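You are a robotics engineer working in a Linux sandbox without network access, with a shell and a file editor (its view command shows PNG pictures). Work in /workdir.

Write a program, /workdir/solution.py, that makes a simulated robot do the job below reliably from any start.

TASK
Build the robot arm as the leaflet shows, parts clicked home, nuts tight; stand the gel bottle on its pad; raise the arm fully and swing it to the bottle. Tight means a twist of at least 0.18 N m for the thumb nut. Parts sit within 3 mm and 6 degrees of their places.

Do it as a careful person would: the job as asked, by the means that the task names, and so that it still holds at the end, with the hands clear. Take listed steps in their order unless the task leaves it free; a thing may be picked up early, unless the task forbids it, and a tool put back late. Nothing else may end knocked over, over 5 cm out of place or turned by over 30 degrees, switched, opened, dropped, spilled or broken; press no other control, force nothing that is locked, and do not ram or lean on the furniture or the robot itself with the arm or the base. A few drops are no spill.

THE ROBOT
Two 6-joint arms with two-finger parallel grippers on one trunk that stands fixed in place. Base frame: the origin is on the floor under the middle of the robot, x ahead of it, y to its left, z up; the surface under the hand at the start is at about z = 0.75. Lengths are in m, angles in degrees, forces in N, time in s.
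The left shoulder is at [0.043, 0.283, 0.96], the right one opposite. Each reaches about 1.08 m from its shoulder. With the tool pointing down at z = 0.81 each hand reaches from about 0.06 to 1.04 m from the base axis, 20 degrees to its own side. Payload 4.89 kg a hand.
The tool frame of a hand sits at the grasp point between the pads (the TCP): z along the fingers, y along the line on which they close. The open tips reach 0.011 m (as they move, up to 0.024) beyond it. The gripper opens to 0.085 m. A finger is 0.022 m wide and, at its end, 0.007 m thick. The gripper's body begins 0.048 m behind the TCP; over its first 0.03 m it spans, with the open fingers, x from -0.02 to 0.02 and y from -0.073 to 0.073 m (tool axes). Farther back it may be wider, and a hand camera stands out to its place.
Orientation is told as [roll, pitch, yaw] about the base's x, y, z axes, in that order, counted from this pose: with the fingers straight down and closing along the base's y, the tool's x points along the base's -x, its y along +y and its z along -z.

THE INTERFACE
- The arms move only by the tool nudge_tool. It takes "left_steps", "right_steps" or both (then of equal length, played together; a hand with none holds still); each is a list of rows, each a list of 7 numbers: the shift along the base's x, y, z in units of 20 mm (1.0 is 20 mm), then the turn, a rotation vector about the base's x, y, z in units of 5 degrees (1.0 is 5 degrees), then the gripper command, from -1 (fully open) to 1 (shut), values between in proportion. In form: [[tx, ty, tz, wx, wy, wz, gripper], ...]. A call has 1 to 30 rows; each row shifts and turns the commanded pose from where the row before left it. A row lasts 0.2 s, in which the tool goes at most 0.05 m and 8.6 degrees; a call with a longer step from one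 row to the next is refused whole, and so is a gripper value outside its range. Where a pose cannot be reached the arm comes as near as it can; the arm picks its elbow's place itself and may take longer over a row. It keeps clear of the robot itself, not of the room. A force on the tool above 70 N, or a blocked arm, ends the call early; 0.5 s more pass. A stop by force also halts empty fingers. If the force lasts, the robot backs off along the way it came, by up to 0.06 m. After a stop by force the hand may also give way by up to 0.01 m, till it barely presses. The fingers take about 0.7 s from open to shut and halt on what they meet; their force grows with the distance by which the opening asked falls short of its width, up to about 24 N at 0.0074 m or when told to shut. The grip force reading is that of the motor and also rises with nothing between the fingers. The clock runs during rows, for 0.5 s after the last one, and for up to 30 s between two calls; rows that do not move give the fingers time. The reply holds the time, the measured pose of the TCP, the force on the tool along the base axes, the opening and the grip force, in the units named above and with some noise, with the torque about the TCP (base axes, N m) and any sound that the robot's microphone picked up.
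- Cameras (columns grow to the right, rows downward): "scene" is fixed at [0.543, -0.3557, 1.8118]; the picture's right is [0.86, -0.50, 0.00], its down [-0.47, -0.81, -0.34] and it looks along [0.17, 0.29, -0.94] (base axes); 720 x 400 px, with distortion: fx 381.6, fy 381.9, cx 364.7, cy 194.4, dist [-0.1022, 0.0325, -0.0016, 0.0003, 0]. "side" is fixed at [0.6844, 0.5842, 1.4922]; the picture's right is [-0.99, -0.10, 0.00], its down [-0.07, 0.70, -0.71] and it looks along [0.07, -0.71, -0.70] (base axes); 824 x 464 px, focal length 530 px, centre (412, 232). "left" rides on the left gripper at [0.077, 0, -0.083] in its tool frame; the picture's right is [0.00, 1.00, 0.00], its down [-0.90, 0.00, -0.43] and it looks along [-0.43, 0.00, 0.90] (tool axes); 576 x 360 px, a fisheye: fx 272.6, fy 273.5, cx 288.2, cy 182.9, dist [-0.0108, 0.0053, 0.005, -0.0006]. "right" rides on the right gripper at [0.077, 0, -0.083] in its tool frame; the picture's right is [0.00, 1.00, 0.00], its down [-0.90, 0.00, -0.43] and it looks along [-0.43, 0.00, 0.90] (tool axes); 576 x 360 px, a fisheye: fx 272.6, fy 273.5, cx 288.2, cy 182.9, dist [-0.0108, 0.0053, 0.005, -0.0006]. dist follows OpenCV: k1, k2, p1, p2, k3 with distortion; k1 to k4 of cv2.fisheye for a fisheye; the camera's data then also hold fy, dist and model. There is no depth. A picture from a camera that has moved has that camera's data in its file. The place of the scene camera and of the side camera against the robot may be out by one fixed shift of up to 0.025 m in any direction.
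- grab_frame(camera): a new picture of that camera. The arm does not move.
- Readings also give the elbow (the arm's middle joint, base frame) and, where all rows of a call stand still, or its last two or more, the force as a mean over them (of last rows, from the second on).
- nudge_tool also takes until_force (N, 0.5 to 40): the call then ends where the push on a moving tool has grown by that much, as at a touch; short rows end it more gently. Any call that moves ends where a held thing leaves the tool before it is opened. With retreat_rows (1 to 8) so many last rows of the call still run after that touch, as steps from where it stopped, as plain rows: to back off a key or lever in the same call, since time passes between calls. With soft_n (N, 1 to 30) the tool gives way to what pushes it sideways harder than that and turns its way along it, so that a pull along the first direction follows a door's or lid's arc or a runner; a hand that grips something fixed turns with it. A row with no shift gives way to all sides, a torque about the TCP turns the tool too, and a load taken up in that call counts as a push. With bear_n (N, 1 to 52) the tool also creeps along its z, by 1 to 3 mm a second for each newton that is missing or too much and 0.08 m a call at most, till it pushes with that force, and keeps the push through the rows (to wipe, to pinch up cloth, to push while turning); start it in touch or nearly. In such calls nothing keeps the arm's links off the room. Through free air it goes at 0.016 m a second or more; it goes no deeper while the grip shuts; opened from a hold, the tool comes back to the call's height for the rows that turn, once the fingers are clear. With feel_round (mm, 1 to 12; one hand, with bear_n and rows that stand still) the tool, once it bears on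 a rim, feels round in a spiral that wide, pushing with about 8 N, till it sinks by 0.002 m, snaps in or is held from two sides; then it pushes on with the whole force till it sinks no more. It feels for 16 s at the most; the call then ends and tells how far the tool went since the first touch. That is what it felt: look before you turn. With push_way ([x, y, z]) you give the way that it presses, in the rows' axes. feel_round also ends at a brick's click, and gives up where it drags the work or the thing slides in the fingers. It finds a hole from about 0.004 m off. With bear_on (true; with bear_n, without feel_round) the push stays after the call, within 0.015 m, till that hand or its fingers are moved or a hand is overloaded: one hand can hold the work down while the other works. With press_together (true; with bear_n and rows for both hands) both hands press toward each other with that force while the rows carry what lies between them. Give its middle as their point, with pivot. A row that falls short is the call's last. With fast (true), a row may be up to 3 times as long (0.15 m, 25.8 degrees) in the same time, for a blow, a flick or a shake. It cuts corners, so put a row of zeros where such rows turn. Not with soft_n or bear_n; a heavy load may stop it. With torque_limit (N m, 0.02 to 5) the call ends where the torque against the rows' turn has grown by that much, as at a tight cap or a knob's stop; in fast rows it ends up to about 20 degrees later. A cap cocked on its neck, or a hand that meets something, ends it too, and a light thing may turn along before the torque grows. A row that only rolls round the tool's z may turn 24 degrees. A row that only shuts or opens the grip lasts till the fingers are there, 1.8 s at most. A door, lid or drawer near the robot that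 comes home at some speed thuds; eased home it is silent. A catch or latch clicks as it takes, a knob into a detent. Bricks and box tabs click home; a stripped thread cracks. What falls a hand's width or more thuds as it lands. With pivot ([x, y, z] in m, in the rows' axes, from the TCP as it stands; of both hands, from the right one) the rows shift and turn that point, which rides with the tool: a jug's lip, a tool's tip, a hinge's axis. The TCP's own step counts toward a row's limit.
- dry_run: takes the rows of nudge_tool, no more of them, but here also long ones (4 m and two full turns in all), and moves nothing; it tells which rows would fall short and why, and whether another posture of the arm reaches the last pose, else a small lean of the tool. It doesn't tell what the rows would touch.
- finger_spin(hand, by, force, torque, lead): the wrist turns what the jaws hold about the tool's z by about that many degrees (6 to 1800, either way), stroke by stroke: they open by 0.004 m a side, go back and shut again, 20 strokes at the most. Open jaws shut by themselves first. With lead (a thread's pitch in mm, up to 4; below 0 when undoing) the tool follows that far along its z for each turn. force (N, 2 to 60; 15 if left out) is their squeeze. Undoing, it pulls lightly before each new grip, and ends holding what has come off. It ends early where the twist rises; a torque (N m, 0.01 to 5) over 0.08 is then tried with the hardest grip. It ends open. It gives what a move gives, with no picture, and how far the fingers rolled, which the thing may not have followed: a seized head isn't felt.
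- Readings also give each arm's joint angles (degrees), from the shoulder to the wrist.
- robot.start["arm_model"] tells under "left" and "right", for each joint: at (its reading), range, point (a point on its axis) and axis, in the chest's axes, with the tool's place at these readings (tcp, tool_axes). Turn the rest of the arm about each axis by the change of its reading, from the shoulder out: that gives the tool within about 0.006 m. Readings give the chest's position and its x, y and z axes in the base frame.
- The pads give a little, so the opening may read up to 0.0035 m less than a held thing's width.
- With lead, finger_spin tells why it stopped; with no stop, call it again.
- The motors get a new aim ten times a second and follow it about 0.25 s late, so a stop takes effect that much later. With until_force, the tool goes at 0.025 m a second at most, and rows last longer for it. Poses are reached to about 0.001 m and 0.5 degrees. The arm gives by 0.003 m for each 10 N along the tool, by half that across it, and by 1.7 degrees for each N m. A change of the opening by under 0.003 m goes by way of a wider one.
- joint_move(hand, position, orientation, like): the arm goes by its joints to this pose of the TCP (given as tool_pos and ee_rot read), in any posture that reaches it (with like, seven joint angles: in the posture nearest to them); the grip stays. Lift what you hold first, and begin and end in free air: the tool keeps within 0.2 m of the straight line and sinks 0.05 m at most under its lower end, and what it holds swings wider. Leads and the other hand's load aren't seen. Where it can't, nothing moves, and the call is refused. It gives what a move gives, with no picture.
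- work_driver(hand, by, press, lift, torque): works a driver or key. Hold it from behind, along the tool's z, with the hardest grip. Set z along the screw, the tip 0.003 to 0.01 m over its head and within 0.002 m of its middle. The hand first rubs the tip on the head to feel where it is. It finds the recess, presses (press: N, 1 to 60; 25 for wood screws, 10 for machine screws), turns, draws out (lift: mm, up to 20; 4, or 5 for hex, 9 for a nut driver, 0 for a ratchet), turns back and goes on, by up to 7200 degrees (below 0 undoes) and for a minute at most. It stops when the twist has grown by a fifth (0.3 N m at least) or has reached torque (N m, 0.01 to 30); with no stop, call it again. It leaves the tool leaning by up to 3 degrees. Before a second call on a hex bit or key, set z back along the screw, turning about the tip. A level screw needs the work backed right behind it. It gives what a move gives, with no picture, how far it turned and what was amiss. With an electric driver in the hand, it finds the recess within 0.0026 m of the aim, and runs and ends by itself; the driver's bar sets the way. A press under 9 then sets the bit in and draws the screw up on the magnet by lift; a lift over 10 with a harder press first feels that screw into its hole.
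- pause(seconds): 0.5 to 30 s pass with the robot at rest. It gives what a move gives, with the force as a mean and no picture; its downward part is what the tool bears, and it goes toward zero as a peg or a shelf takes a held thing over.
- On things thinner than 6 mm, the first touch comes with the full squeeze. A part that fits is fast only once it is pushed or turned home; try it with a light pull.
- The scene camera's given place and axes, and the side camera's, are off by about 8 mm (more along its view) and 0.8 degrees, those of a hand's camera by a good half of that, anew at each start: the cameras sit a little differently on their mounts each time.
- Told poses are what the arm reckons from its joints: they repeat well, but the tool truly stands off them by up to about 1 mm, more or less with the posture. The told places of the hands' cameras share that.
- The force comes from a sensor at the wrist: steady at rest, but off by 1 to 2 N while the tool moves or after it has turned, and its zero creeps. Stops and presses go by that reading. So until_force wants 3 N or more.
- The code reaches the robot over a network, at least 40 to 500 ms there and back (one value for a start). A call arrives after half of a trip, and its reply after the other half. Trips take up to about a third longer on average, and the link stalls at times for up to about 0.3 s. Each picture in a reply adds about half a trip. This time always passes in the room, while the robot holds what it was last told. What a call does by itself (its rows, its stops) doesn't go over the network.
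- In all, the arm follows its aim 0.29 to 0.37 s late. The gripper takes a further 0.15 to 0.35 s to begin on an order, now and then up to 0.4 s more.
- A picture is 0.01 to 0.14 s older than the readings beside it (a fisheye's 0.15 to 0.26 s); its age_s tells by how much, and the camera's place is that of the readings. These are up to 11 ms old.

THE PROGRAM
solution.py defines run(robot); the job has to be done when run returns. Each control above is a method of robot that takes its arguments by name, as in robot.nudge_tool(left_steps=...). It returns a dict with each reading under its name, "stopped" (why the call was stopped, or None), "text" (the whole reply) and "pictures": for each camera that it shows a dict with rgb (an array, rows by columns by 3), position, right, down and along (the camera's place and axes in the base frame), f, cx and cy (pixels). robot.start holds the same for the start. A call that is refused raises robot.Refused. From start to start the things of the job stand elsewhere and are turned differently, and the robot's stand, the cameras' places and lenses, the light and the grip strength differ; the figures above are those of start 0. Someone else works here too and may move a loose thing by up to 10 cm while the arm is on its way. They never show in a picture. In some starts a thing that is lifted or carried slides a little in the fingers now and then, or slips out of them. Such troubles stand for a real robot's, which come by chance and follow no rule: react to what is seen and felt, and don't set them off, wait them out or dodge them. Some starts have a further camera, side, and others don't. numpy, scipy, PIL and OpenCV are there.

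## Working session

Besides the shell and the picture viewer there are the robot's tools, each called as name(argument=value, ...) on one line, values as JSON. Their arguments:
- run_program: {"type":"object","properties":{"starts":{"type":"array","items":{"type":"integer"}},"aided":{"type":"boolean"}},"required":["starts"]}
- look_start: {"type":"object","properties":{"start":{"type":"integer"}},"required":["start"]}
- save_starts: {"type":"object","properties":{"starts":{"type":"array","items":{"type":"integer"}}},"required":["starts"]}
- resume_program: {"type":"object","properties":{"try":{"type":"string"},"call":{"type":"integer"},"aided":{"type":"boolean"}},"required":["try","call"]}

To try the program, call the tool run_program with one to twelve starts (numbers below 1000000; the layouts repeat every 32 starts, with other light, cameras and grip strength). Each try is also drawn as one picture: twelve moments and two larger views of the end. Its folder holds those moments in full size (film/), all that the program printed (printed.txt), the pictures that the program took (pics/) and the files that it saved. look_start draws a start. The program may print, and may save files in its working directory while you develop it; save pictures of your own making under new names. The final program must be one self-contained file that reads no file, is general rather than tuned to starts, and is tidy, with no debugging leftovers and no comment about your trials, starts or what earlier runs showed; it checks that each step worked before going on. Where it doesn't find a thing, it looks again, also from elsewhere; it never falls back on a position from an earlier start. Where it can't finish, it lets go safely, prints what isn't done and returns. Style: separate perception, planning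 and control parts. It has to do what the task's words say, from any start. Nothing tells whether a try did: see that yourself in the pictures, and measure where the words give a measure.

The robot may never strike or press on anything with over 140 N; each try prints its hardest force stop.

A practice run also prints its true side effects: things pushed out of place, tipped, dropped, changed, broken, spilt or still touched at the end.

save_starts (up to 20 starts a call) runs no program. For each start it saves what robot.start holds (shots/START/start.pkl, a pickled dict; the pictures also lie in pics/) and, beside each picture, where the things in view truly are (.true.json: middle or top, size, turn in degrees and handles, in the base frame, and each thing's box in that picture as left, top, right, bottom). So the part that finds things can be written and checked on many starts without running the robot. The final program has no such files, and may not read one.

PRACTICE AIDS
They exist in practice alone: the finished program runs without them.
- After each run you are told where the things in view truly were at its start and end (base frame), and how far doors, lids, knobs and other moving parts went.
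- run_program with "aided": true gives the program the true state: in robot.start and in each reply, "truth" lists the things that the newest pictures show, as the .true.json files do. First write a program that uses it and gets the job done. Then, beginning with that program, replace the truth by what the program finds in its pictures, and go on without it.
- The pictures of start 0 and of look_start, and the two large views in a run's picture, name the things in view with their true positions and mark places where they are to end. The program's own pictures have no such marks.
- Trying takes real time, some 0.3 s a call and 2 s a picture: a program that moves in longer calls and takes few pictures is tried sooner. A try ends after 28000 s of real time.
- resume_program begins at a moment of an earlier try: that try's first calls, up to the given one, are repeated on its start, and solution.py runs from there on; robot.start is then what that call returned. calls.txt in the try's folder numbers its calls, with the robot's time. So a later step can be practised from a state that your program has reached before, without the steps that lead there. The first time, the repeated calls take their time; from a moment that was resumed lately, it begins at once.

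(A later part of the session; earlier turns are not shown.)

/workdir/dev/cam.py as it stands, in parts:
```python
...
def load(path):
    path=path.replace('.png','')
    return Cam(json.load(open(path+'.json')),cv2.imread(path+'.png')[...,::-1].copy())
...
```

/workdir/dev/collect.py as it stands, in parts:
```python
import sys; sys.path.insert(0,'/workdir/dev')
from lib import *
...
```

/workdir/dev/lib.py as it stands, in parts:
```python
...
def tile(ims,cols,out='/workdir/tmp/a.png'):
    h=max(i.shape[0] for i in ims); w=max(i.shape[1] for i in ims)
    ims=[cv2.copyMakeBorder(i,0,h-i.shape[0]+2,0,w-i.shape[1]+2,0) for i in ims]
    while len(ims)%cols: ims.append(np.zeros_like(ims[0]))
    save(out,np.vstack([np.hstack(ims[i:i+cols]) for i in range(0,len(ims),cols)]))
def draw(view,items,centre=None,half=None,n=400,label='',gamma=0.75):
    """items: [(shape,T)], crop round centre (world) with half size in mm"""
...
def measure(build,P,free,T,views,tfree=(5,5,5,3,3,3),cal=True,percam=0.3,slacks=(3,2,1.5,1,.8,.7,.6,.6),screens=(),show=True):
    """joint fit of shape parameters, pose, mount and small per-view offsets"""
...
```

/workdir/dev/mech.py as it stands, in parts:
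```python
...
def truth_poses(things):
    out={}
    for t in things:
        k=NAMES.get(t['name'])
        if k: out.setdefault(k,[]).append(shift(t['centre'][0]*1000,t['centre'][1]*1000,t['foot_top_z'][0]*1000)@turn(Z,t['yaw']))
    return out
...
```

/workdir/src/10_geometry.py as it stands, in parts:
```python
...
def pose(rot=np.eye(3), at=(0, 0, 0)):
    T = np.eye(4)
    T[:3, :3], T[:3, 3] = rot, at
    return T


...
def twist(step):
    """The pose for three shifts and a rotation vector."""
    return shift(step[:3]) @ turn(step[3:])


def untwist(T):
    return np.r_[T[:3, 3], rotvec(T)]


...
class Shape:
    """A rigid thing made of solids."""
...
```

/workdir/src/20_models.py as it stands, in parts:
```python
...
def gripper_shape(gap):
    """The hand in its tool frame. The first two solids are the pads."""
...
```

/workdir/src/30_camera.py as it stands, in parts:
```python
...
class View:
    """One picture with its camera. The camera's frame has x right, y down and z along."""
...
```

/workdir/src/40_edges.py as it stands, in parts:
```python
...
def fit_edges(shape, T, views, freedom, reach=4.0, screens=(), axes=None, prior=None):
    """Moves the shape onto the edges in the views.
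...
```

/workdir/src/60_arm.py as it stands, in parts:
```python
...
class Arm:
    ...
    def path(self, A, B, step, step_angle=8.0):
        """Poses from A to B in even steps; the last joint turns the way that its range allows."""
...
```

run_program(starts=[0,2,4,5,8,10,13,14,19,21,27,28], aided=true)

```text
start 0: the program ran to its end; ended at 47 s after 33 calls; force stops 0; side effects: none; picture: runs/016_start0/film.png
truly, at the start (base frame, m): arm base middle [0.887, -0.215, 0.796], turned -84.0 degrees; teal forearm middle [0.727, -0.52, 0.76], turned -19.0 degrees; hand gel bottle middle [0.811, -0.445, 0.794], turned -7.0 degrees; blue cell middle [0.717, 0.135, 0.769], turned -90.0 degrees; blue cell middle [0.853, 0.018, 0.769], turned 82.0 degrees; battery cover middle [0.921, 0.077, 0.773], turned -99.0 degrees; orange shoulder motor middle [0.707, 0.237, 0.787], turned 21.0 degrees; brass counterweight middle [0.659, -0.052, 0.759], turned -178.0 degrees; thumb nut middle [0.657, 0.174, 0.757], turned 29.0 degrees; thumb nut middle [0.847, 0.235, 0.757], turned -116.0 degrees; cream wrist motor middle [0.792, 0.17, 0.779], turned -173.0 degrees; orange gripper block middle [0.782, 0.093, 0.77], turned 164.0 degrees; jaw middle [0.723, -0.156, 0.766], turned 74.0 degrees; jaw middle [0.655, -0.154, 0.756], turned -83.0 degrees; blue press top middle [0.811, -0.445, 0.85], turned to 0.0 degrees (shut 0.0, open 20.0); gel bottle cap middle [0.811, -0.445, 0.836], turned -7.0 degrees
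truly, at the end (base frame, m): arm base middle [0.887, -0.215, 0.796], turned -84.0 degrees; teal forearm middle [0.727, -0.52, 0.76], turned -19.0 degrees; hand gel bottle middle [0.811, -0.445, 0.794], turned -7.0 degrees; blue cell middle [0.717, 0.135, 0.769], turned -90.0 degrees; blue cell middle [0.853, 0.018, 0.769], turned 82.0 degrees; battery cover middle [0.921, 0.077, 0.773], turned -99.0 degrees; orange shoulder motor middle [0.707, 0.237, 0.787], turned 21.0 degrees; brass counterweight middle [0.659, -0.052, 0.759], turned -178.0 degrees; thumb nut middle [0.657, 0.174, 0.757], turned 29.0 degrees; thumb nut middle [0.847, 0.235, 0.757], turned -116.0 degrees; cream wrist motor middle [0.792, 0.17, 0.779], turned -173.0 degrees; orange gripper block middle [0.782, 0.093, 0.77], turned 164.0 degrees; jaw middle [0.723, -0.156, 0.766], turned 74.0 degrees; jaw middle [0.655, -0.154, 0.756], turned -83.0 degrees
truly, parts that move: blue press top turns from 0 (shut) to 20 (open) degrees: 0 at the start, 0 to 0 on the way, 0 at the end; upper arm turns from 0 (shut) to 25 (open) degrees: -0 at the start, -0 to -0 on the way, -0 at the end; arm turntable turns from 0 (shut) to 24 (open) degrees: 0 at the start, 0 to 0 on the way, 0 at the end

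start 2: the program ran to its end; ended at 61 s after 33 calls; force stops 0; side effects: none; picture: runs/016_start2/film.png
truly, at the start (base frame, m): arm base middle [0.711, -0.198, 0.796], turned -91.0 degrees; teal forearm middle [0.537, -0.256, 0.774], turned -59.0 degrees; hand gel bottle middle [0.563, -0.427, 0.794], turned -145.0 degrees; blue cell middle [0.689, 0.08, 0.769], turned 175.0 degrees; blue cell middle [0.561, 0.039, 0.769], turned -91.0 degrees; battery cover middle [0.782, 0.086, 0.773], turned -91.0 degrees; orange shoulder motor middle [0.686, 0.165, 0.797], turned 64.0 degrees; brass counterweight middle [0.522, -0.046, 0.769], turned 61.0 degrees; thumb nut middle [0.637, 0.148, 0.767], turned -91.0 degrees; thumb nut middle [0.508, 0.051, 0.761], turned -146.0 degrees; cream wrist motor middle [0.54, 0.198, 0.774], turned 128.0 degrees; orange gripper block middle [0.705, 0.023, 0.77], turned 100.0 degrees; jaw middle [0.677, 0.246, 0.756], turned 169.0 degrees; jaw middle [0.617, 0.076, 0.766], turned -88.0 degrees; upper arm middle [0.749, -0.132, 0.82], turned to -0.0 degrees (shut 0.0, open 25.0); arm kit board middle [0.664, -0.098, 0.758], turned -91.0 degrees
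truly, at the end (base frame, m): arm base middle [0.711, -0.198, 0.796], turned -91.0 degrees; teal forearm middle [0.537, -0.256, 0.774], turned -59.0 degrees; hand gel bottle middle [0.563, -0.427, 0.794], turned -145.0 degrees; blue cell middle [0.689, 0.08, 0.769], turned 175.0 degrees; blue cell middle [0.561, 0.039, 0.769], turned -91.0 degrees; battery cover middle [0.782, 0.086, 0.773], turned -91.0 degrees; orange shoulder motor middle [0.686, 0.165, 0.797], turned 64.0 degrees; brass counterweight middle [0.522, -0.046, 0.769], turned 61.0 degrees; thumb nut middle [0.637, 0.148, 0.767], turned -91.0 degrees; thumb nut middle [0.508, 0.051, 0.761], turned -146.0 degrees; cream wrist motor middle [0.54, 0.198, 0.774], turned 128.0 degrees; orange gripper block middle [0.705, 0.023, 0.77], turned 100.0 degrees; jaw middle [0.677, 0.246, 0.756], turned 169.0 degrees; jaw middle [0.617, 0.076, 0.766], turned -88.0 degrees; blue press top middle [0.563, -0.427, 0.85], turned to 0.0 degrees (shut 0.0, open 20.0); gel bottle cap middle [0.563, -0.427, 0.836], turned -145.0 degrees
truly, parts that move: upper arm turns from 0 (shut) to 25 (open) degrees: -0 at the start, -0 to -0 on the way, -0 at the end; blue press top turns from 0 (shut) to 20 (open) degrees: 0 at the start, 0 to 0 on the way, 0 at the end; battery tester lid turns from 0 (shut) to 125 (open) degrees: -0 at the start, -0 to -0 on the way, -0 at the end; test button slides from 0 (shut) to 2 (open) mm: -0 at the start, -0 to -0 on the way, -0 at the end; arm turntable turns from 0 (shut) to 24 (open) degrees: -0 at the start, -0 to -0 on the way, -0 at the end

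start 4: the program ran to its end; ended at 45 s after 33 calls; force stops 0; side effects: none; picture: runs/016_start4/film.png
truly, at the start (base frame, m): arm base middle [0.77, -0.24, 0.796], turned -90.0 degrees; teal forearm middle [0.628, -0.41, 0.772], turned -105.0 degrees; hand gel bottle middle [0.752, -0.536, 0.794], turned 62.0 degrees; blue cell middle [0.701, 0.171, 0.764], turned 78.0 degrees; blue cell middle [0.698, 0.027, 0.769], turned -54.0 degrees; battery cover middle [0.889, 0.033, 0.769], turned -86.0 degrees; orange shoulder motor middle [0.582, 0.192, 0.763], turned 25.0 degrees; brass counterweight middle [0.574, -0.014, 0.769], turned 30.0 degrees; thumb nut middle [0.771, 0.176, 0.757], turned -93.0 degrees; thumb nut middle [0.588, -0.136, 0.767], turned 104.0 degrees; cream wrist motor middle [0.622, -0.229, 0.779], turned -25.0 degrees; orange gripper block middle [0.568, 0.078, 0.77], turned -39.0 degrees; jaw middle [0.583, -0.074, 0.766], turned -13.0 degrees; jaw middle [0.8, 0.08, 0.766], turned 164.0 degrees; upper arm middle [0.807, -0.174, 0.82], turned to -0.0 degrees (shut 0.0, open 25.0); rechargeable battery middle [0.837, 0.179, 0.778], turned 95.0 degrees
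truly, at the end (base frame, m): arm base middle [0.77, -0.24, 0.796], turned -90.0 degrees; teal forearm middle [0.628, -0.41, 0.772], turned -105.0 degrees; hand gel bottle middle [0.752, -0.536, 0.794], turned 62.0 degrees; blue cell middle [0.701, 0.171, 0.764], turned 78.0 degrees; blue cell middle [0.698, 0.027, 0.769], turned -54.0 degrees; battery cover middle [0.889, 0.033, 0.769], turned -86.0 degrees; orange shoulder motor middle [0.582, 0.192, 0.763], turned 25.0 degrees; brass counterweight middle [0.574, -0.014, 0.769], turned 30.0 degrees; thumb nut middle [0.771, 0.176, 0.757], turned -93.0 degrees; thumb nut middle [0.588, -0.136, 0.767], turned 104.0 degrees; cream wrist motor middle [0.622, -0.229, 0.779], turned -25.0 degrees; orange gripper block middle [0.568, 0.078, 0.77], turned -39.0 degrees; jaw middle [0.583, -0.074, 0.766], turned -13.0 degrees; jaw middle [0.8, 0.08, 0.766], turned 164.0 degrees; blue press top middle [0.752, -0.536, 0.85], turned to 0.0 degrees (shut 0.0, open 20.0); gel bottle cap middle [0.752, -0.536, 0.836], turned 62.0 degrees
truly, parts that move: upper arm turns from 0 (shut) to 25 (open) degrees: -0 at the start, -0 to -0 on the way, -0 at the end; blue press top turns from 0 (shut) to 20 (open) degrees: 0 at the start, 0 to 0 on the way, 0 at the end; arm turntable turns from 0 (shut) to 24 (open) degrees: 0 at the start, 0 to 0 on the way, 0 at the end

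start 5: the program ran to its end; ended at 44 s after 33 calls; force stops 0; side effects: none; picture: runs/016_start5/film.png
truly, at the start (base frame, m): arm base middle [0.72, -0.19, 0.796], turned -90.0 degrees; teal forearm middle [0.545, -0.287, 0.774], turned -114.0 degrees; hand gel bottle middle [0.585, -0.528, 0.794], turned -46.0 degrees; blue cell middle [0.61, 0.215, 0.764], turned -104.0 degrees; blue cell middle [0.587, -0.015, 0.769], turned -116.0 degrees; battery cover middle [0.787, 0.095, 0.773], turned -90.0 degrees; orange shoulder motor middle [0.703, 0.082, 0.797], turned -175.0 degrees; brass counterweight middle [0.62, 0.097, 0.769], turned -103.0 degrees; thumb nut middle [0.673, 0.198, 0.761], turned -149.0 degrees; thumb nut middle [0.733, 0.211, 0.757], turned -18.0 degrees; cream wrist motor middle [0.524, 0.059, 0.779], turned -126.0 degrees; orange gripper block middle [0.526, 0.221, 0.76], turned 65.0 degrees; jaw middle [0.501, -0.014, 0.756], turned -79.0 degrees; jaw middle [0.51, -0.155, 0.763], turned -112.0 degrees; rechargeable battery middle [0.787, 0.265, 0.778], turned 58.0 degrees; rechargeable battery middle [0.787, 0.229, 0.778], turned 95.0 degrees
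truly, at the end (base frame, m): arm base middle [0.72, -0.19, 0.796], turned -90.0 degrees; teal forearm middle [0.545, -0.287, 0.774], turned -114.0 degrees; hand gel bottle middle [0.585, -0.528, 0.794], turned -46.0 degrees; blue cell middle [0.61, 0.215, 0.764], turned -104.0 degrees; blue cell middle [0.587, -0.015, 0.769], turned -116.0 degrees; battery cover middle [0.787, 0.095, 0.773], turned -90.0 degrees; orange shoulder motor middle [0.703, 0.082, 0.797], turned -175.0 degrees; brass counterweight middle [0.62, 0.097, 0.769], turned -103.0 degrees; thumb nut middle [0.673, 0.198, 0.761], turned -149.0 degrees; thumb nut middle [0.733, 0.211, 0.757], turned -18.0 degrees; cream wrist motor middle [0.524, 0.059, 0.779], turned -126.0 degrees; orange gripper block middle [0.526, 0.221, 0.76], turned 65.0 degrees; jaw middle [0.501, -0.014, 0.756], turned -79.0 degrees; jaw middle [0.51, -0.155, 0.763], turned -112.0 degrees; blue press top middle [0.585, -0.528, 0.85], turned to 0.0 degrees (shut 0.0, open 20.0); gel bottle cap middle [0.585, -0.528, 0.836], turned -46.0 degrees
truly, parts that move: blue press top turns from 0 (shut) to 20 (open) degrees: 0 at the start, 0 to 0 on the way, 0 at the end; upper arm turns from 0 (shut) to 25 (open) degrees: -0 at the start, -0 to -0 on the way, -0 at the end; battery tester lid turns from 0 (shut) to 125 (open) degrees: -0 at the start, -0 to -0 on the way, -0 at the end; test button slides from 0 (shut) to 2 (open) mm: -0 at the start, -0 to -0 on the way, -0 at the end; arm turntable turns from 0 (shut) to 24 (open) degrees: 0 at the start, 0 to 0 on the way, 0 at the end

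start 8: the program ran to its end; ended at 45 s after 33 calls; force stops 0; side effects: none; picture: runs/016_start8/film.png
truly, at the start (base frame, m): arm base middle [0.669, -0.205, 0.796], turned -89.0 degrees; teal forearm middle [0.512, -0.297, 0.777], turned 78.0 degrees; hand gel bottle middle [0.605, -0.461, 0.794], turned -37.0 degrees; blue cell middle [0.48, 0.107, 0.769], turned -94.0 degrees; blue cell middle [0.489, -0.163, 0.769], turned -98.0 degrees; battery cover middle [0.733, 0.08, 0.773], turned -89.0 degrees; orange shoulder motor middle [0.649, 0.222, 0.768], turned -105.0 degrees; brass counterweight middle [0.658, 0.101, 0.769], turned 56.0 degrees; thumb nut middle [0.502, -0.104, 0.767], turned 86.0 degrees; thumb nut middle [0.679, 0.023, 0.767], turned 43.0 degrees; cream wrist motor middle [0.509, -0.048, 0.779], turned 14.0 degrees; orange gripper block middle [0.588, 0.019, 0.77], turned -89.0 degrees; jaw middle [0.45, -0.023, 0.756], turned 107.0 degrees; jaw middle [0.679, 0.188, 0.764], turned -105.0 degrees; blue press top middle [0.605, -0.461, 0.85], turned to 0.0 degrees (shut 0.0, open 20.0); gel bottle cap middle [0.605, -0.461, 0.836], turned -37.0 degrees
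truly, at the end (base frame, m): arm base middle [0.669, -0.205, 0.796], turned -89.0 degrees; teal forearm middle [0.512, -0.297, 0.777], turned 78.0 degrees; hand gel bottle middle [0.605, -0.461, 0.794], turned -37.0 degrees; blue cell middle [0.48, 0.107, 0.769], turned -94.0 degrees; blue cell middle [0.489, -0.163, 0.769], turned -98.0 degrees; battery cover middle [0.733, 0.08, 0.773], turned -89.0 degrees; orange shoulder motor middle [0.649, 0.222, 0.768], turned -105.0 degrees; brass counterweight middle [0.658, 0.101, 0.769], turned 56.0 degrees; thumb nut middle [0.502, -0.104, 0.767], turned 86.0 degrees; thumb nut middle [0.679, 0.023, 0.767], turned 43.0 degrees; cream wrist motor middle [0.509, -0.048, 0.779], turned 14.0 degrees; orange gripper block middle [0.588, 0.019, 0.77], turned -89.0 degrees; jaw middle [0.45, -0.023, 0.756], turned 107.0 degrees; jaw middle [0.679, 0.188, 0.764], turned -105.0 degrees; blue press top middle [0.605, -0.461, 0.85], turned to 0.0 degrees (shut 0.0, open 20.0); gel bottle cap middle [0.605, -0.461, 0.836], turned -37.0 degrees
truly, parts that move: blue press top turns from 0 (shut) to 20 (open) degrees: 0 at the start, 0 to 0 on the way, 0 at the end; upper arm turns from 0 (shut) to 25 (open) degrees: -0 at the start, -0 to -0 on the way, -0 at the end; battery tester lid turns from 0 (shut) to 125 (open) degrees: -0 at the start, -0 to -0 on the way, -0 at the end; battery charger lid turns from 0 (shut) to 125 (open) degrees: -0 at the start, -0 to -0 on the way, -0 at the end; arm turntable turns from 0 (shut) to 24 (open) degrees: 0 at the start, 0 to 0 on the way, 0 at the end

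start 10: the program ran to its end; ended at 51 s after 33 calls; force stops 0; side effects: none; picture: runs/016_start10/film.png
truly, at the start (base frame, m): arm base middle [0.897, -0.171, 0.796], turned 89.0 degrees; teal forearm middle [0.716, -0.275, 0.777], turned 91.0 degrees; hand gel bottle middle [0.771, -0.385, 0.794], turned -166.0 degrees; blue cell middle [0.75, 0.186, 0.769], turned 92.0 degrees; blue cell middle [0.717, 0.095, 0.769], turned -90.0 degrees; battery cover middle [0.982, 0.12, 0.772], turned 37.0 degrees; orange shoulder motor middle [0.794, 0.224, 0.797], turned -177.0 degrees; brass counterweight middle [0.835, 0.269, 0.759], turned -20.0 degrees; thumb nut middle [0.755, 0.275, 0.757], turned 162.0 degrees; thumb nut middle [0.863, 0.216, 0.767], turned 171.0 degrees; cream wrist motor middle [0.673, 0.091, 0.779], turned 23.0 degrees; orange gripper block middle [0.824, 0.089, 0.77], turned -114.0 degrees; jaw middle [0.678, -0.061, 0.766], turned 55.0 degrees; jaw middle [0.716, -0.124, 0.766], turned 5.0 degrees; blue press top middle [0.771, -0.385, 0.85], turned to 0.0 degrees (shut 0.0, open 20.0); gel bottle cap middle [0.771, -0.385, 0.836], turned -166.0 degrees
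truly, at the end (base frame, m): arm base middle [0.897, -0.171, 0.796], turned 89.0 degrees; teal forearm middle [0.716, -0.275, 0.777], turned 91.0 degrees; hand gel bottle middle [0.771, -0.385, 0.794], turned -166.0 degrees; blue cell middle [0.75, 0.186, 0.769], turned 92.0 degrees; blue cell middle [0.717, 0.095, 0.769], turned -90.0 degrees; battery cover middle [0.982, 0.12, 0.772], turned 37.0 degrees; orange shoulder motor middle [0.794, 0.224, 0.797], turned -177.0 degrees; brass counterweight middle [0.835, 0.269, 0.759], turned -20.0 degrees; thumb nut middle [0.755, 0.275, 0.757], turned 162.0 degrees; thumb nut middle [0.863, 0.216, 0.767], turned 171.0 degrees; cream wrist motor middle [0.673, 0.091, 0.779], turned 23.0 degrees; orange gripper block middle [0.824, 0.089, 0.77], turned -114.0 degrees; jaw middle [0.678, -0.061, 0.766], turned 55.0 degrees; jaw middle [0.716, -0.124, 0.766], turned 5.0 degrees
truly, parts that move: blue press top turns from 0 (shut) to 20 (open) degrees: 0 at the start, 0 to 0 on the way, 0 at the end; upper arm turns from 0 (shut) to 25 (open) degrees: -0 at the start, -0 to -0 on the way, -0 at the end; arm turntable turns from 0 (shut) to 24 (open) degrees: 0 at the start, 0 to 0 on the way, 0 at the end

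start 13: the program ran to its end; ended at 56 s after 33 calls; force stops 0; side effects: none; picture: runs/016_start13/film.png
truly, at the start (base frame, m): arm base middle [0.797, -0.298, 0.796], turned 83.0 degrees; teal forearm middle [0.6, -0.408, 0.776], turned 69.0 degrees; hand gel bottle middle [0.71, -0.533, 0.794], turned 125.0 degrees; blue cell middle [0.672, 0.134, 0.759], turned -103.0 degrees; blue cell middle [0.58, -0.141, 0.769], turned -35.0 degrees; battery cover middle [0.848, 0.011, 0.773], turned 0.0 degrees; orange shoulder motor middle [0.777, -0.073, 0.797], turned 71.0 degrees; brass counterweight middle [0.714, -0.057, 0.769], turned 132.0 degrees; thumb nut middle [0.574, 0.101, 0.759], turned 40.0 degrees; thumb nut middle [0.591, -0.084, 0.767], turned -143.0 degrees; cream wrist motor middle [0.714, 0.045, 0.779], turned -39.0 degrees; orange gripper block middle [0.731, 0.127, 0.76], turned -137.0 degrees; jaw middle [0.654, 0.019, 0.766], turned 91.0 degrees; jaw middle [0.642, -0.166, 0.766], turned -90.0 degrees; upper arm middle [0.752, -0.36, 0.82], turned to -0.0 degrees (shut 0.0, open 25.0); arm kit board middle [0.722, -0.19, 0.758], turned -90.0 degrees
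truly, at the end (base frame, m): arm base middle [0.797, -0.298, 0.796], turned 83.0 degrees; teal forearm middle [0.6, -0.408, 0.776], turned 69.0 degrees; hand gel bottle middle [0.71, -0.533, 0.794], turned 125.0 degrees; blue cell middle [0.672, 0.134, 0.759], turned -103.0 degrees; blue cell middle [0.58, -0.141, 0.769], turned -35.0 degrees; battery cover middle [0.848, 0.011, 0.773], turned 0.0 degrees; orange shoulder motor middle [0.777, -0.073, 0.797], turned 71.0 degrees; brass counterweight middle [0.714, -0.057, 0.769], turned 132.0 degrees; thumb nut middle [0.574, 0.101, 0.759], turned 40.0 degrees; thumb nut middle [0.591, -0.084, 0.767], turned -143.0 degrees; cream wrist motor middle [0.714, 0.045, 0.779], turned -39.0 degrees; orange gripper block middle [0.731, 0.127, 0.76], turned -137.0 degrees; jaw middle [0.654, 0.019, 0.766], turned 91.0 degrees; jaw middle [0.642, -0.166, 0.766], turned -90.0 degrees; blue press top middle [0.71, -0.533, 0.85], turned to 0.0 degrees (shut 0.0, open 20.0); gel bottle cap middle [0.71, -0.533, 0.836], turned 125.0 degrees
truly, parts that move: upper arm turns from 0 (shut) to 25 (open) degrees: -0 at the start, -0 to -0 on the way, -0 at the end; blue press top turns from 0 (shut) to 20 (open) degrees: 0 at the start, 0 to 0 on the way, 0 at the end; battery charger lid turns from 0 (shut) to 125 (open) degrees: -0 at the start, -0 to -0 on the way, -0 at the end; arm turntable turns from 0 (shut) to 24 (open) degrees: 0 at the start, 0 to 0 on the way, 0 at the end

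start 14: the program ran to its end; ended at 60 s after 33 calls; force stops 0; side effects: none; picture: runs/016_start14/film.png
truly, at the start (base frame, m): arm base middle [0.87, -0.19, 0.796], turned -90.0 degrees; teal forearm middle [0.717, -0.258, 0.777], turned -90.0 degrees; hand gel bottle middle [0.709, -0.439, 0.794], turned -144.0 degrees; blue cell middle [0.652, 0.098, 0.759], turned 95.0 degrees; blue cell middle [0.774, 0.186, 0.769], turned 96.0 degrees; battery cover middle [0.985, 0.035, 0.772], turned 22.0 degrees; orange shoulder motor middle [0.866, 0.172, 0.797], turned 144.0 degrees; brass counterweight middle [0.675, 0.164, 0.769], turned 159.0 degrees; thumb nut middle [0.775, 0.121, 0.767], turned 99.0 degrees; thumb nut middle [0.805, 0.253, 0.757], turned 158.0 degrees; cream wrist motor middle [0.859, 0.021, 0.779], turned 56.0 degrees; orange gripper block middle [0.78, 0.061, 0.77], turned -150.0 degrees; jaw middle [0.687, -0.042, 0.766], turned 0.0 degrees; jaw middle [0.718, -0.135, 0.766], turned 171.0 degrees; blue press top middle [0.709, -0.439, 0.85], turned to 0.0 degrees (shut 0.0, open 20.0); gel bottle cap middle [0.709, -0.439, 0.836], turned -144.0 degrees
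truly, at the end (base frame, m): arm base middle [0.87, -0.19, 0.796], turned -90.0 degrees; teal forearm middle [0.717, -0.258, 0.777], turned -90.0 degrees; hand gel bottle middle [0.709, -0.439, 0.794], turned -144.0 degrees; blue cell middle [0.652, 0.098, 0.759], turned 95.0 degrees; blue cell middle [0.774, 0.186, 0.769], turned 96.0 degrees; battery cover middle [0.985, 0.035, 0.772], turned 22.0 degrees; orange shoulder motor middle [0.866, 0.172, 0.797], turned 144.0 degrees; brass counterweight middle [0.675, 0.164, 0.769], turned 159.0 degrees; thumb nut middle [0.775, 0.121, 0.767], turned 99.0 degrees; thumb nut middle [0.805, 0.253, 0.757], turned 158.0 degrees; cream wrist motor middle [0.859, 0.021, 0.779], turned 56.0 degrees; orange gripper block middle [0.78, 0.061, 0.77], turned -150.0 degrees; jaw middle [0.687, -0.042, 0.766], turned 0.0 degrees; jaw middle [0.718, -0.135, 0.766], turned 171.0 degrees; blue press top middle [0.709, -0.439, 0.85], turned to 0.0 degrees (shut 0.0, open 20.0); gel bottle cap middle [0.709, -0.439, 0.836], turned -144.0 degrees
truly, parts that move: blue press top turns from 0 (shut) to 20 (open) degrees: 0 at the start, 0 to 0 on the way, 0 at the end; upper arm turns from 0 (shut) to 25 (open) degrees: -0 at the start, -0 to -0 on the way, -0 at the end; arm turntable turns from 0 (shut) to 24 (open) degrees: -0 at the start, -0 to -0 on the way, -0 at the end

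start 19: the program ran to its end; ended at 61 s after 33 calls; force stops 0; side effects: none; picture: runs/016_start19/film.png
truly, at the start (base frame, m): arm base middle [0.67, -0.14, 0.796], turned -90.0 degrees; teal forearm middle [0.488, -0.156, 0.774], turned -80.0 degrees; hand gel bottle middle [0.552, -0.388, 0.794], turned 68.0 degrees; blue cell middle [0.517, 0.185, 0.769], turned -90.0 degrees; blue cell middle [0.536, -0.026, 0.769], turned -124.0 degrees; battery cover middle [0.761, 0.121, 0.773], turned 73.0 degrees; orange shoulder motor middle [0.685, 0.288, 0.768], turned 63.0 degrees; brass counterweight middle [0.623, 0.208, 0.769], turned 14.0 degrees; thumb nut middle [0.476, 0.123, 0.767], turned 122.0 degrees; thumb nut middle [0.649, 0.06, 0.767], turned -47.0 degrees; cream wrist motor middle [0.526, 0.262, 0.769], turned -29.0 degrees; orange gripper block middle [0.573, 0.068, 0.77], turned 88.0 degrees; jaw middle [0.525, 0.029, 0.766], turned -176.0 degrees; jaw middle [0.59, 0.323, 0.756], turned -151.0 degrees; rechargeable battery middle [0.737, 0.351, 0.778], turned 21.0 degrees; blue press top middle [0.552, -0.388, 0.85], turned to 0.0 degrees (shut 0.0, open 20.0)
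truly, at the end (base frame, m): arm base middle [0.67, -0.14, 0.796], turned -90.0 degrees; teal forearm middle [0.488, -0.156, 0.774], turned -80.0 degrees; hand gel bottle middle [0.552, -0.388, 0.794], turned 68.0 degrees; blue cell middle [0.517, 0.185, 0.769], turned -90.0 degrees; blue cell middle [0.536, -0.026, 0.769], turned -124.0 degrees; battery cover middle [0.761, 0.121, 0.773], turned 73.0 degrees; orange shoulder motor middle [0.685, 0.288, 0.768], turned 63.0 degrees; brass counterweight middle [0.623, 0.208, 0.769], turned 14.0 degrees; thumb nut middle [0.476, 0.123, 0.767], turned 122.0 degrees; thumb nut middle [0.649, 0.06, 0.767], turned -47.0 degrees; cream wrist motor middle [0.526, 0.262, 0.769], turned -29.0 degrees; orange gripper block middle [0.573, 0.068, 0.77], turned 88.0 degrees; jaw middle [0.525, 0.029, 0.766], turned -176.0 degrees; jaw middle [0.59, 0.323, 0.756], turned -151.0 degrees; blue press top middle [0.552, -0.388, 0.85], turned to 0.0 degrees (shut 0.0, open 20.0); gel bottle cap middle [0.552, -0.388, 0.836], turned 68.0 degrees
truly, parts that move: blue press top turns from 0 (shut) to 20 (open) degrees: 0 at the start, 0 to 0 on the way, 0 at the end; upper arm turns from 0 (shut) to 25 (open) degrees: -0 at the start, -0 to -0 on the way, -0 at the end; battery tester lid turns from 0 (shut) to 125 (open) degrees: -0 at the start, -0 to -0 on the way, -0 at the end; test button slides from 0 (shut) to 2 (open) mm: -0 at the start, -0 to -0 on the way, -0 at the end; arm turntable turns from 0 (shut) to 24 (open) degrees: 0 at the start, 0 to 0 on the way, 0 at the end

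start 21: the program ran to its end; ended at 45 s after 33 calls; force stops 0; side effects: none; picture: runs/016_start21/film.png
truly, at the start (base frame, m): arm base middle [0.87, -0.14, 0.796], turned -90.0 degrees; teal forearm middle [0.717, -0.208, 0.777], turned -90.0 degrees; hand gel bottle middle [0.701, -0.364, 0.794], turned 75.0 degrees; blue cell middle [0.723, 0.236, 0.769], turned -7.0 degrees; blue cell middle [0.676, 0.178, 0.769], turned -2.0 degrees; battery cover middle [0.967, 0.127, 0.773], turned 92.0 degrees; orange shoulder motor middle [0.793, 0.084, 0.797], turned -80.0 degrees; brass counterweight middle [0.741, 0.064, 0.769], turned 141.0 degrees; thumb nut middle [0.664, 0.139, 0.761], turned 157.0 degrees; thumb nut middle [0.864, 0.274, 0.757], turned -59.0 degrees; cream wrist motor middle [0.807, 0.238, 0.779], turned 126.0 degrees; orange gripper block middle [0.797, 0.146, 0.77], turned -122.0 degrees; jaw middle [0.701, -0.058, 0.766], turned 81.0 degrees; jaw middle [0.66, -0.179, 0.756], turned 95.0 degrees; blue press top middle [0.701, -0.364, 0.85], turned to 0.0 degrees (shut 0.0, open 20.0); gel bottle cap middle [0.701, -0.364, 0.836], turned 75.0 degrees
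truly, at the end (base frame, m): arm base middle [0.87, -0.14, 0.796], turned -90.0 degrees; teal forearm middle [0.717, -0.208, 0.777], turned -90.0 degrees; hand gel bottle middle [0.701, -0.364, 0.794], turned 75.0 degrees; blue cell middle [0.723, 0.236, 0.769], turned -7.0 degrees; blue cell middle [0.676, 0.178, 0.769], turned -2.0 degrees; battery cover middle [0.967, 0.127, 0.773], turned 92.0 degrees; orange shoulder motor middle [0.793, 0.084, 0.797], turned -80.0 degrees; brass counterweight middle [0.741, 0.064, 0.769], turned 141.0 degrees; thumb nut middle [0.664, 0.139, 0.761], turned 157.0 degrees; thumb nut middle [0.864, 0.274, 0.757], turned -59.0 degrees; cream wrist motor middle [0.807, 0.238, 0.779], turned 126.0 degrees; orange gripper block middle [0.797, 0.146, 0.77], turned -122.0 degrees; jaw middle [0.701, -0.058, 0.766], turned 81.0 degrees; jaw middle [0.66, -0.179, 0.756], turned 95.0 degrees; blue press top middle [0.701, -0.364, 0.85], turned to 0.0 degrees (shut 0.0, open 20.0); gel bottle cap middle [0.701, -0.364, 0.836], turned 75.0 degrees
truly, parts that move: blue press top turns from 0 (shut) to 20 (open) degrees: 0 at the start, 0 to 0 on the way, 0 at the end; upper arm turns from 0 (shut) to 25 (open) degrees: -0 at the start, -0 to -0 on the way, -0 at the end; arm turntable turns from 0 (shut) to 24 (open) degrees: -0 at the start, -0 to -0 on the way, -0 at the end

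start 27: the program ran to its end; ended at 46 s after 33 calls; force stops 0; side effects: none; picture: runs/016_start27/film.png
truly, at the start (base frame, m): arm base middle [0.769, -0.093, 0.796], turned -90.0 degrees; teal forearm middle [0.584, -0.145, 0.774], turned -89.0 degrees; hand gel bottle middle [0.765, -0.329, 0.794], turned -112.0 degrees; blue cell middle [0.659, 0.231, 0.769], turned -107.0 degrees; blue cell middle [0.578, 0.307, 0.759], turned 43.0 degrees; battery cover middle [0.906, 0.175, 0.766], turned 93.0 degrees; orange shoulder motor middle [0.79, 0.248, 0.797], turned 82.0 degrees; brass counterweight middle [0.707, 0.351, 0.759], turned -129.0 degrees; thumb nut middle [0.791, 0.166, 0.767], turned -101.0 degrees; thumb nut middle [0.575, 0.165, 0.767], turned -103.0 degrees; cream wrist motor middle [0.728, 0.175, 0.779], turned 5.0 degrees; orange gripper block middle [0.691, 0.132, 0.77], turned -90.0 degrees; jaw middle [0.581, 0.0, 0.766], turned -55.0 degrees; jaw middle [0.641, 0.031, 0.766], turned -90.0 degrees; blue press top middle [0.765, -0.329, 0.85], turned to 0.0 degrees (shut 0.0, open 20.0); gel bottle cap middle [0.765, -0.329, 0.836], turned -112.0 degrees
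truly, at the end (base frame, m): arm base middle [0.769, -0.093, 0.796], turned -90.0 degrees; teal forearm middle [0.584, -0.145, 0.774], turned -89.0 degrees; hand gel bottle middle [0.765, -0.329, 0.794], turned -112.0 degrees; blue cell middle [0.659, 0.231, 0.769], turned -107.0 degrees; blue cell middle [0.578, 0.307, 0.759], turned 43.0 degrees; battery cover middle [0.906, 0.175, 0.766], turned 93.0 degrees; orange shoulder motor middle [0.79, 0.248, 0.797], turned 82.0 degrees; brass counterweight middle [0.707, 0.351, 0.759], turned -129.0 degrees; thumb nut middle [0.791, 0.166, 0.767], turned -101.0 degrees; thumb nut middle [0.575, 0.165, 0.767], turned -103.0 degrees; cream wrist motor middle [0.728, 0.175, 0.779], turned 5.0 degrees; orange gripper block middle [0.691, 0.132, 0.77], turned -90.0 degrees; jaw middle [0.581, 0.0, 0.766], turned -55.0 degrees; jaw middle [0.641, 0.031, 0.766], turned -90.0 degrees
truly, parts that move: blue press top turns from 0 (shut) to 20 (open) degrees: 0 at the start, 0 to 0 on the way, 0 at the end; upper arm turns from 0 (shut) to 25 (open) degrees: -0 at the start, -0 to -0 on the way, -0 at the end; arm turntable turns from 0 (shut) to 24 (open) degrees: 0 at the start, 0 to 0 on the way, 0 at the end

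start 28: the program ran to its end; ended at 54 s after 33 calls; force stops 0; side effects: none; picture: runs/016_start28/film.png
truly, at the start (base frame, m): arm base middle [0.82, -0.09, 0.796], turned -90.0 degrees; teal forearm middle [0.659, -0.383, 0.76], turned -116.0 degrees; hand gel bottle middle [0.787, -0.367, 0.794], turned -49.0 degrees; blue cell middle [0.625, 0.18, 0.769], turned -77.0 degrees; blue cell middle [0.759, 0.22, 0.769], turned -91.0 degrees; battery cover middle [0.959, 0.185, 0.766], turned -94.0 degrees; orange shoulder motor middle [0.831, 0.195, 0.797], turned -114.0 degrees; brass counterweight middle [0.742, 0.326, 0.759], turned -103.0 degrees; thumb nut middle [0.654, 0.309, 0.757], turned -100.0 degrees; thumb nut middle [0.805, 0.333, 0.757], turned 61.0 degrees; cream wrist motor middle [0.696, 0.041, 0.779], turned -178.0 degrees; orange gripper block middle [0.78, 0.132, 0.77], turned 124.0 degrees; jaw middle [0.72, 0.144, 0.766], turned -89.0 degrees; jaw middle [0.701, 0.302, 0.764], turned -84.0 degrees; blue press top middle [0.787, -0.367, 0.85], turned to 0.0 degrees (shut 0.0, open 20.0); gel bottle cap middle [0.787, -0.367, 0.836], turned -49.0 degrees
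truly, at the end (base frame, m): arm base middle [0.82, -0.09, 0.796], turned -90.0 degrees; teal forearm middle [0.659, -0.383, 0.76], turned -116.0 degrees; hand gel bottle middle [0.787, -0.367, 0.794], turned -49.0 degrees; blue cell middle [0.625, 0.18, 0.769], turned -77.0 degrees; blue cell middle [0.759, 0.22, 0.769], turned -91.0 degrees; battery cover middle [0.959, 0.185, 0.766], turned -94.0 degrees; orange shoulder motor middle [0.831, 0.195, 0.797], turned -114.0 degrees; brass counterweight middle [0.742, 0.326, 0.759], turned -103.0 degrees; thumb nut middle [0.654, 0.309, 0.757], turned -100.0 degrees; thumb nut middle [0.805, 0.333, 0.757], turned 61.0 degrees; cream wrist motor middle [0.696, 0.041, 0.779], turned -178.0 degrees; orange gripper block middle [0.78, 0.132, 0.77], turned 124.0 degrees; jaw middle [0.72, 0.144, 0.766], turned -89.0 degrees; jaw middle [0.701, 0.302, 0.764], turned -84.0 degrees
truly, parts that move: blue press top turns from 0 (shut) to 20 (open) degrees: 0 at the start, 0 to 0 on the way, 0 at the end; upper arm turns from 0 (shut) to 25 (open) degrees: -0 at the start, -0 to -0 on the way, -0 at the end; arm turntable turns from 0 (shut) to 24 (open) degrees: 0 at the start, 0 to 0 on the way, 0 at the end
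```

```bash
cd /workdir
cat > dev/data.py <<'E'
from mech import *
SETS={int(f.split('start')[-1].split('/')[0]):f for f in sorted(glob.glob('/workdir/runs/*/data.pkl'))}
def survey(n,mounts=None):
    out,truth=pickle.load(open(SETS[n],'rb')); V=[]
    for o in out:
        v=View(o['pic'],np.eye(4) if mounts is None else mounts[o['side']]); v.side=o['side']; v.tag=o['tag']; v.tool=o['pose']
        v.screens=[(gripper_shape(round(o['gap'],1)),o['pose'],1.0)]; V.append(v)
    return V,truth
E
cat > tmp/t.py <<'E'
import sys; sys.path.insert(0,'/workdir/dev')
from data import *
ims=[]
for n in sorted(SETS):
    V,tr=survey(n)
    for v in (V[10],V[5]): 
        im=cv2.resize(v.rgb,None,fx=.5,fy=.5,interpolation=cv2.INTER_AREA); cv2.putText(im,str(n),(3,12),0,.45,(255,255,0)); ims.append(im)
tile(ims,6)
E
python3 tmp/t.py
```

```text
(no output)
```

View /workdir/tmp/a.png

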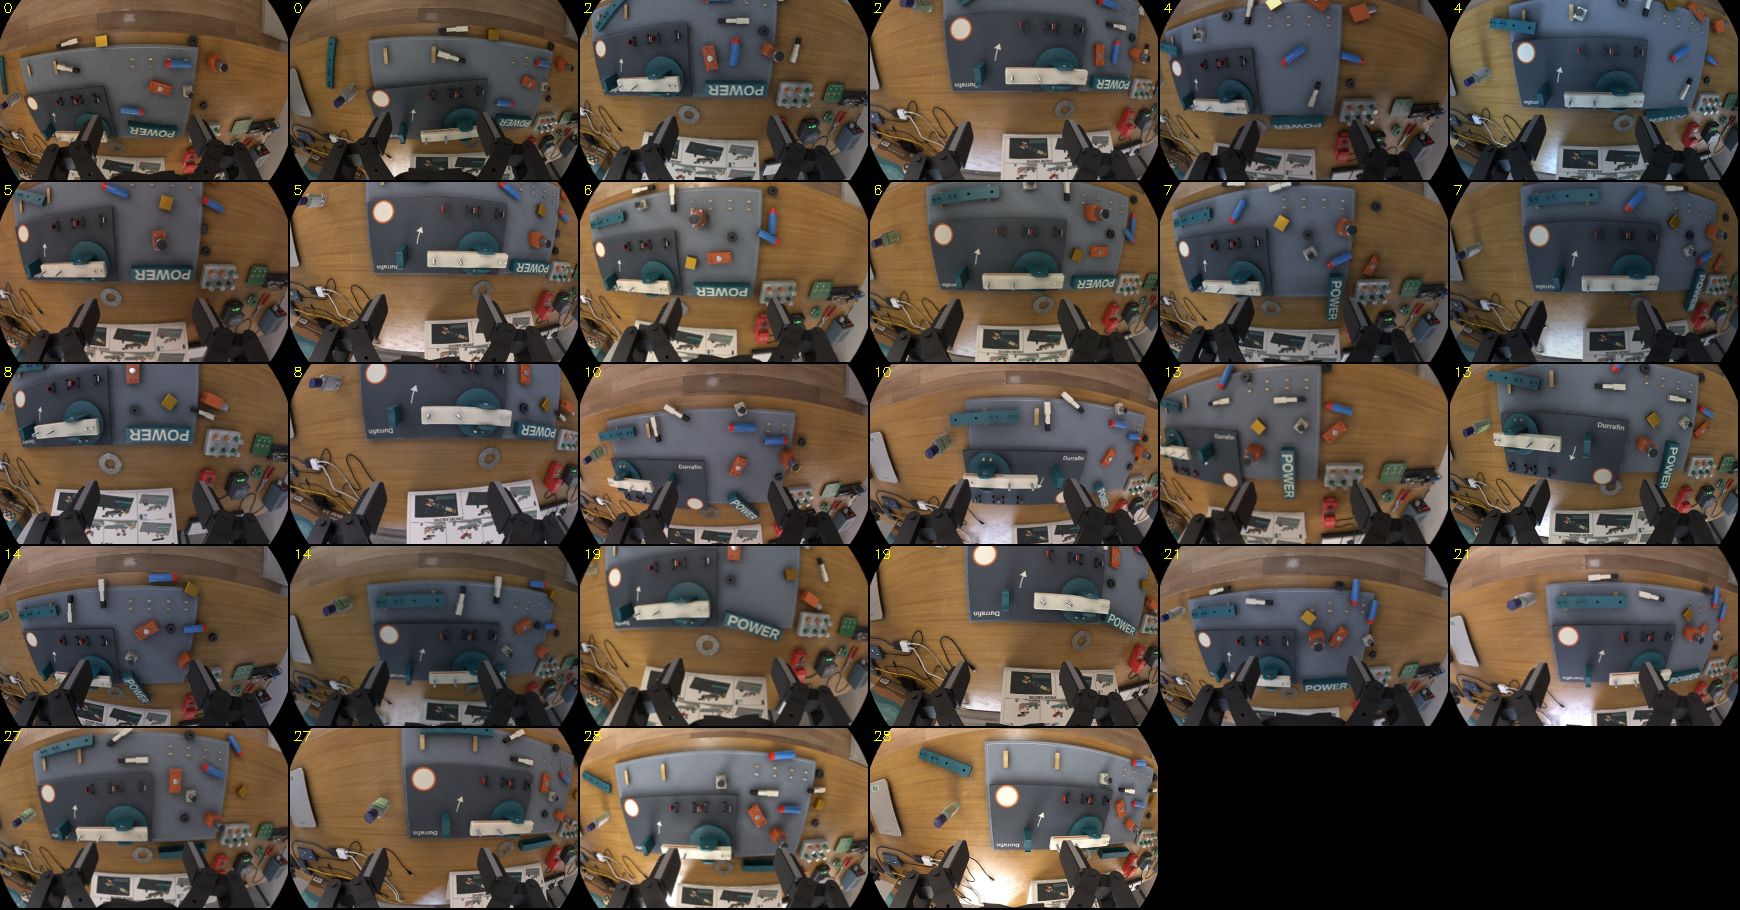

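```bash
cd /workdir; cat > tmp/boot.py <<'E'
import sys; sys.path.insert(0,'/workdir/dev')
from data import *
res={}
for n in sorted(SETS):
    V,tr=survey(n); base=truth_poses(tr)['base'][0]; res[n]={}
    for side in ('left','right'):
        vs=[v for v in V if v.side==side]
        t=time.time()
        P,T=measure(lambda P:BASE,{},[],base,vs,tfree=(1,1,.7,.1,.1,.5),slacks=(8,8,6,5,4,3,2,1.5,1,.8,.6,.6),percam=.2,show=False)
        m=np.mean([untwist(inv(v.told)@v.pose) for v in vs],0)
        for v in vs: v.pose=v.told@twist(m)
        f=fit_edges(BASE,T,vs,[1,1,1,.1,.1,.3],3)
        print(n,side,np.round(m,2),np.round(untwist(inv(base)@T),2),round(f.support,2),round(time.time()-t,1))
        res[n][side]=twist(m); res[n][side+'base']=T
pickle.dump(res,open('tmp/boot.pkl','wb'))
E
python3 tmp/boot.py
```

```text
0 left [-2.07 -0.35 -9.69  0.16  0.35  0.13] [-0.61  0.25 -0.06 -0.07 -0.01 -0.03] 0.6 2.1
0 right [-0.71  1.61 -9.38  0.03  0.26 -0.23] [-0.13  0.93  0.13  0.05  0.08 -0.12] 0.61 2.1
2 left [ 0.09 -0.98 -3.85  0.02  0.8   0.25] [ 0.04  0.12 -0.49 -0.    0.02  0.23] 0.61 1.9
2 right [-2.75 -4.76 -1.14  0.24 -0.09  0.87] [ 1.4  -0.55  0.39  0.07 -0.02  0.19] 0.61 2.1
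4 left [-0.1  -4.59 -0.14 -0.27  0.24  0.19] [ 0.54 -1.07 -0.   -0.06 -0.01 -0.1 ] 0.56 2.7
4 right [ 2.9  -0.23 -1.68 -0.13  0.3  -0.66] [ 0.48  0.39  0.88  0.06  0.   -0.08] 0.64 2.4
5 left [-0.77 -0.82  2.05  0.1  -0.31  0.04] [0.79 0.1  0.17 0.09 0.01 0.02] 0.55 1.9
5 right [ 1.54  1.51 -2.17 -0.35 -0.02 -0.43] [ 1.21 -0.4   0.27  0.04 -0.03 -0.07] 0.63 1.9
6 left [ -0.58  -1.62 -10.33   0.14   0.13  -0.45] [ 0.73 -0.3  -0.01  0.05  0.03 -0.09] 0.56 2.1
6 right [ 2.98 -0.31  5.29 -0.06  0.5   0.04] [-0.02 -0.69  0.36  0.1   0.02 -0.09] 0.6 2.2
7 left [ 6.64 -0.13 -1.7  -0.01 -0.16 -0.1 ] [ 0.31 -0.46 -0.18 -0.02 -0.01 -0.21] 0.57 2.5
7 right [ 3.87 -1.47 -1.14  0.4  -0.16  0.08] [ 0.17 -0.43  0.37  0.02 -0.05 -0.37] 0.59 2.4
8 left [-1.31 -0.94  2.11 -0.21 -0.24 -0.42] [-1.17 -0.29 -0.55  0.01  0.08 -0.46] 0.57 2.0
8 right [-1.07  0.62 11.99  0.13 -0.26 -0.05] [-0.11 -0.44  0.69  0.12  0.1  -0.38] 0.57 1.9
10 left [ 1.25 -1.83 -0.63  0.13  0.32  0.36] [ 1.15 -0.51 -0.33 -0.03 -0.   -0.13] 0.59 1.9
10 right [-3.51  1.52  2.78  0.07  0.25  0.13] [-0.48 -0.7   0.72 -0.01 -0.1  -0.21] 0.6 2.7
13 left [ 1.34 -1.75  4.28  0.18  0.07 -0.29] [-0.66  0.96 -0.19 -0.03 -0.    0.37] 0.53 2.2
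13 right [ 0.5   0.57 -1.58  0.1  -0.46 -0.02] [ 0.08 -0.35  0.29  0.09 -0.01  0.27] 0.64 2.8
14 left [ 3.15  2.13  5.74 -0.27  0.46 -0.  ] [-0.68  0.27 -0.3  -0.12  0.11 -0.  ] 0.61 1.9
14 right [ 1.27 -1.32 -3.36 -0.54  0.03  0.19] [-0.05 -0.95  0.75  0.1   0.01 -0.06] 0.52 2.1
19 left [-3.78  2.88 -7.16  0.34  0.11 -0.03] [ 0.54  0.36 -0.04  0.05 -0.02 -0.14] 0.49 1.9
19 right [-0.09  0.75 -2.26  0.44 -0.09 -0.38] [ 0.37 -0.42  0.4   0.11  0.01 -0.09] 0.66 1.8
21 left [-0.21  4.24 -8.37 -0.08  0.41  0.29] [ 0.66 -0.34  0.45 -0.01  0.04 -0.06] 0.53 1.9
21 right [-0.03 -1.27 -2.39  0.12  0.04  0.29] [-0.35 -1.39  0.08 -0.   -0.   -0.08] 0.55 1.9
27 left [  4.76  -1.21 -10.17  -0.15  -0.06   0.65] [0.86 0.74 0.17 0.15 0.07 0.07] 0.51 2.4
27 right [ 0.9  -4.46 -1.63 -0.1   0.25  0.19] [ 0.11 -0.23  0.25  0.11  0.    0.02] 0.63 2.4
28 left [-3.42 -3.31  4.28 -0.08  0.22 -0.19] [ 0.34  0.27  0.01  0.07 -0.   -0.07] 0.54 2.2
28 right [ 0.77  2.66 -0.45 -0.29 -0.25 -0.02] [ 0.88 -0.73  0.29  0.03 -0.04 -0.1 ] 0.68 2.6
```

```bash
cd /workdir; cat > tmp/t.py <<'E'
import sys; sys.path.insert(0,'/workdir/dev')
from data import *
res=pickle.load(open('tmp/boot.pkl','rb')); ims=[]; D=[]
for n in sorted(SETS):
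    V,tr=survey(n,res[n])
    for side in ('left','right'):
        vs=[v for v in V if v.side==side]
        g=gripper_shape(85.2)
        ws=[]
        for v in vs:
            v.screens=[]; v.pose=inv(v.tool)@v.pose; ws.append(v)
        d=[]
        for k in (0,1):
            sh=Shape([g.solids[k]],1.0); rest=Shape(g.solids[2:])
            f=fit_edges(sh,np.eye(4),ws,[2,2,2,.01,.01,.01],4,screens=[(rest,np.eye(4),0)])
            d+=[*f.pose[:3,3],f.support]
        D.append(d)
        if n in (28,5): ims.append(draw(ws[2],[(g,np.eye(4))],(0,0,-15),75,800,n))
D=np.array(D); print(np.round(D[:8],2)); print(D.mean(0)); print(D.std(0)); print(np.corrcoef(D.T)[[0,1,2],[4,5,6]])
tile([i[200:700] for i in ims],2)
E
python3 tmp/t.py
```

```text
[[ 0.46  1.16 -0.59  0.52 -0.55  0.24  0.3   0.53]
 [-0.27  0.31 -0.63  0.49 -0.78 -0.12  0.01  0.55]
 [ 0.36  0.62 -0.9   0.54 -0.4  -0.09  0.03  0.58]
 [-0.01 -0.65  0.09  0.52  0.32 -1.   -0.39  0.49]
 [ 0.27  1.04 -0.11  0.46 -0.07  0.17  0.19  0.58]
 [-0.77 -0.13  0.01  0.57 -1.16 -0.79  0.35  0.59]
 [ 0.38 -0.11 -0.1   0.54  0.04 -0.86  0.28  0.55]
 [ 0.67  0.39 -0.24  0.52  0.19 -0.56  0.19  0.51]]
[ 0.014  0.425 -0.367  0.517 -0.405 -0.321  0.004  0.555]
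[0.551 0.515 0.359 0.053 0.507 0.524 0.421 0.051]
[0.843 0.859 0.685]
```

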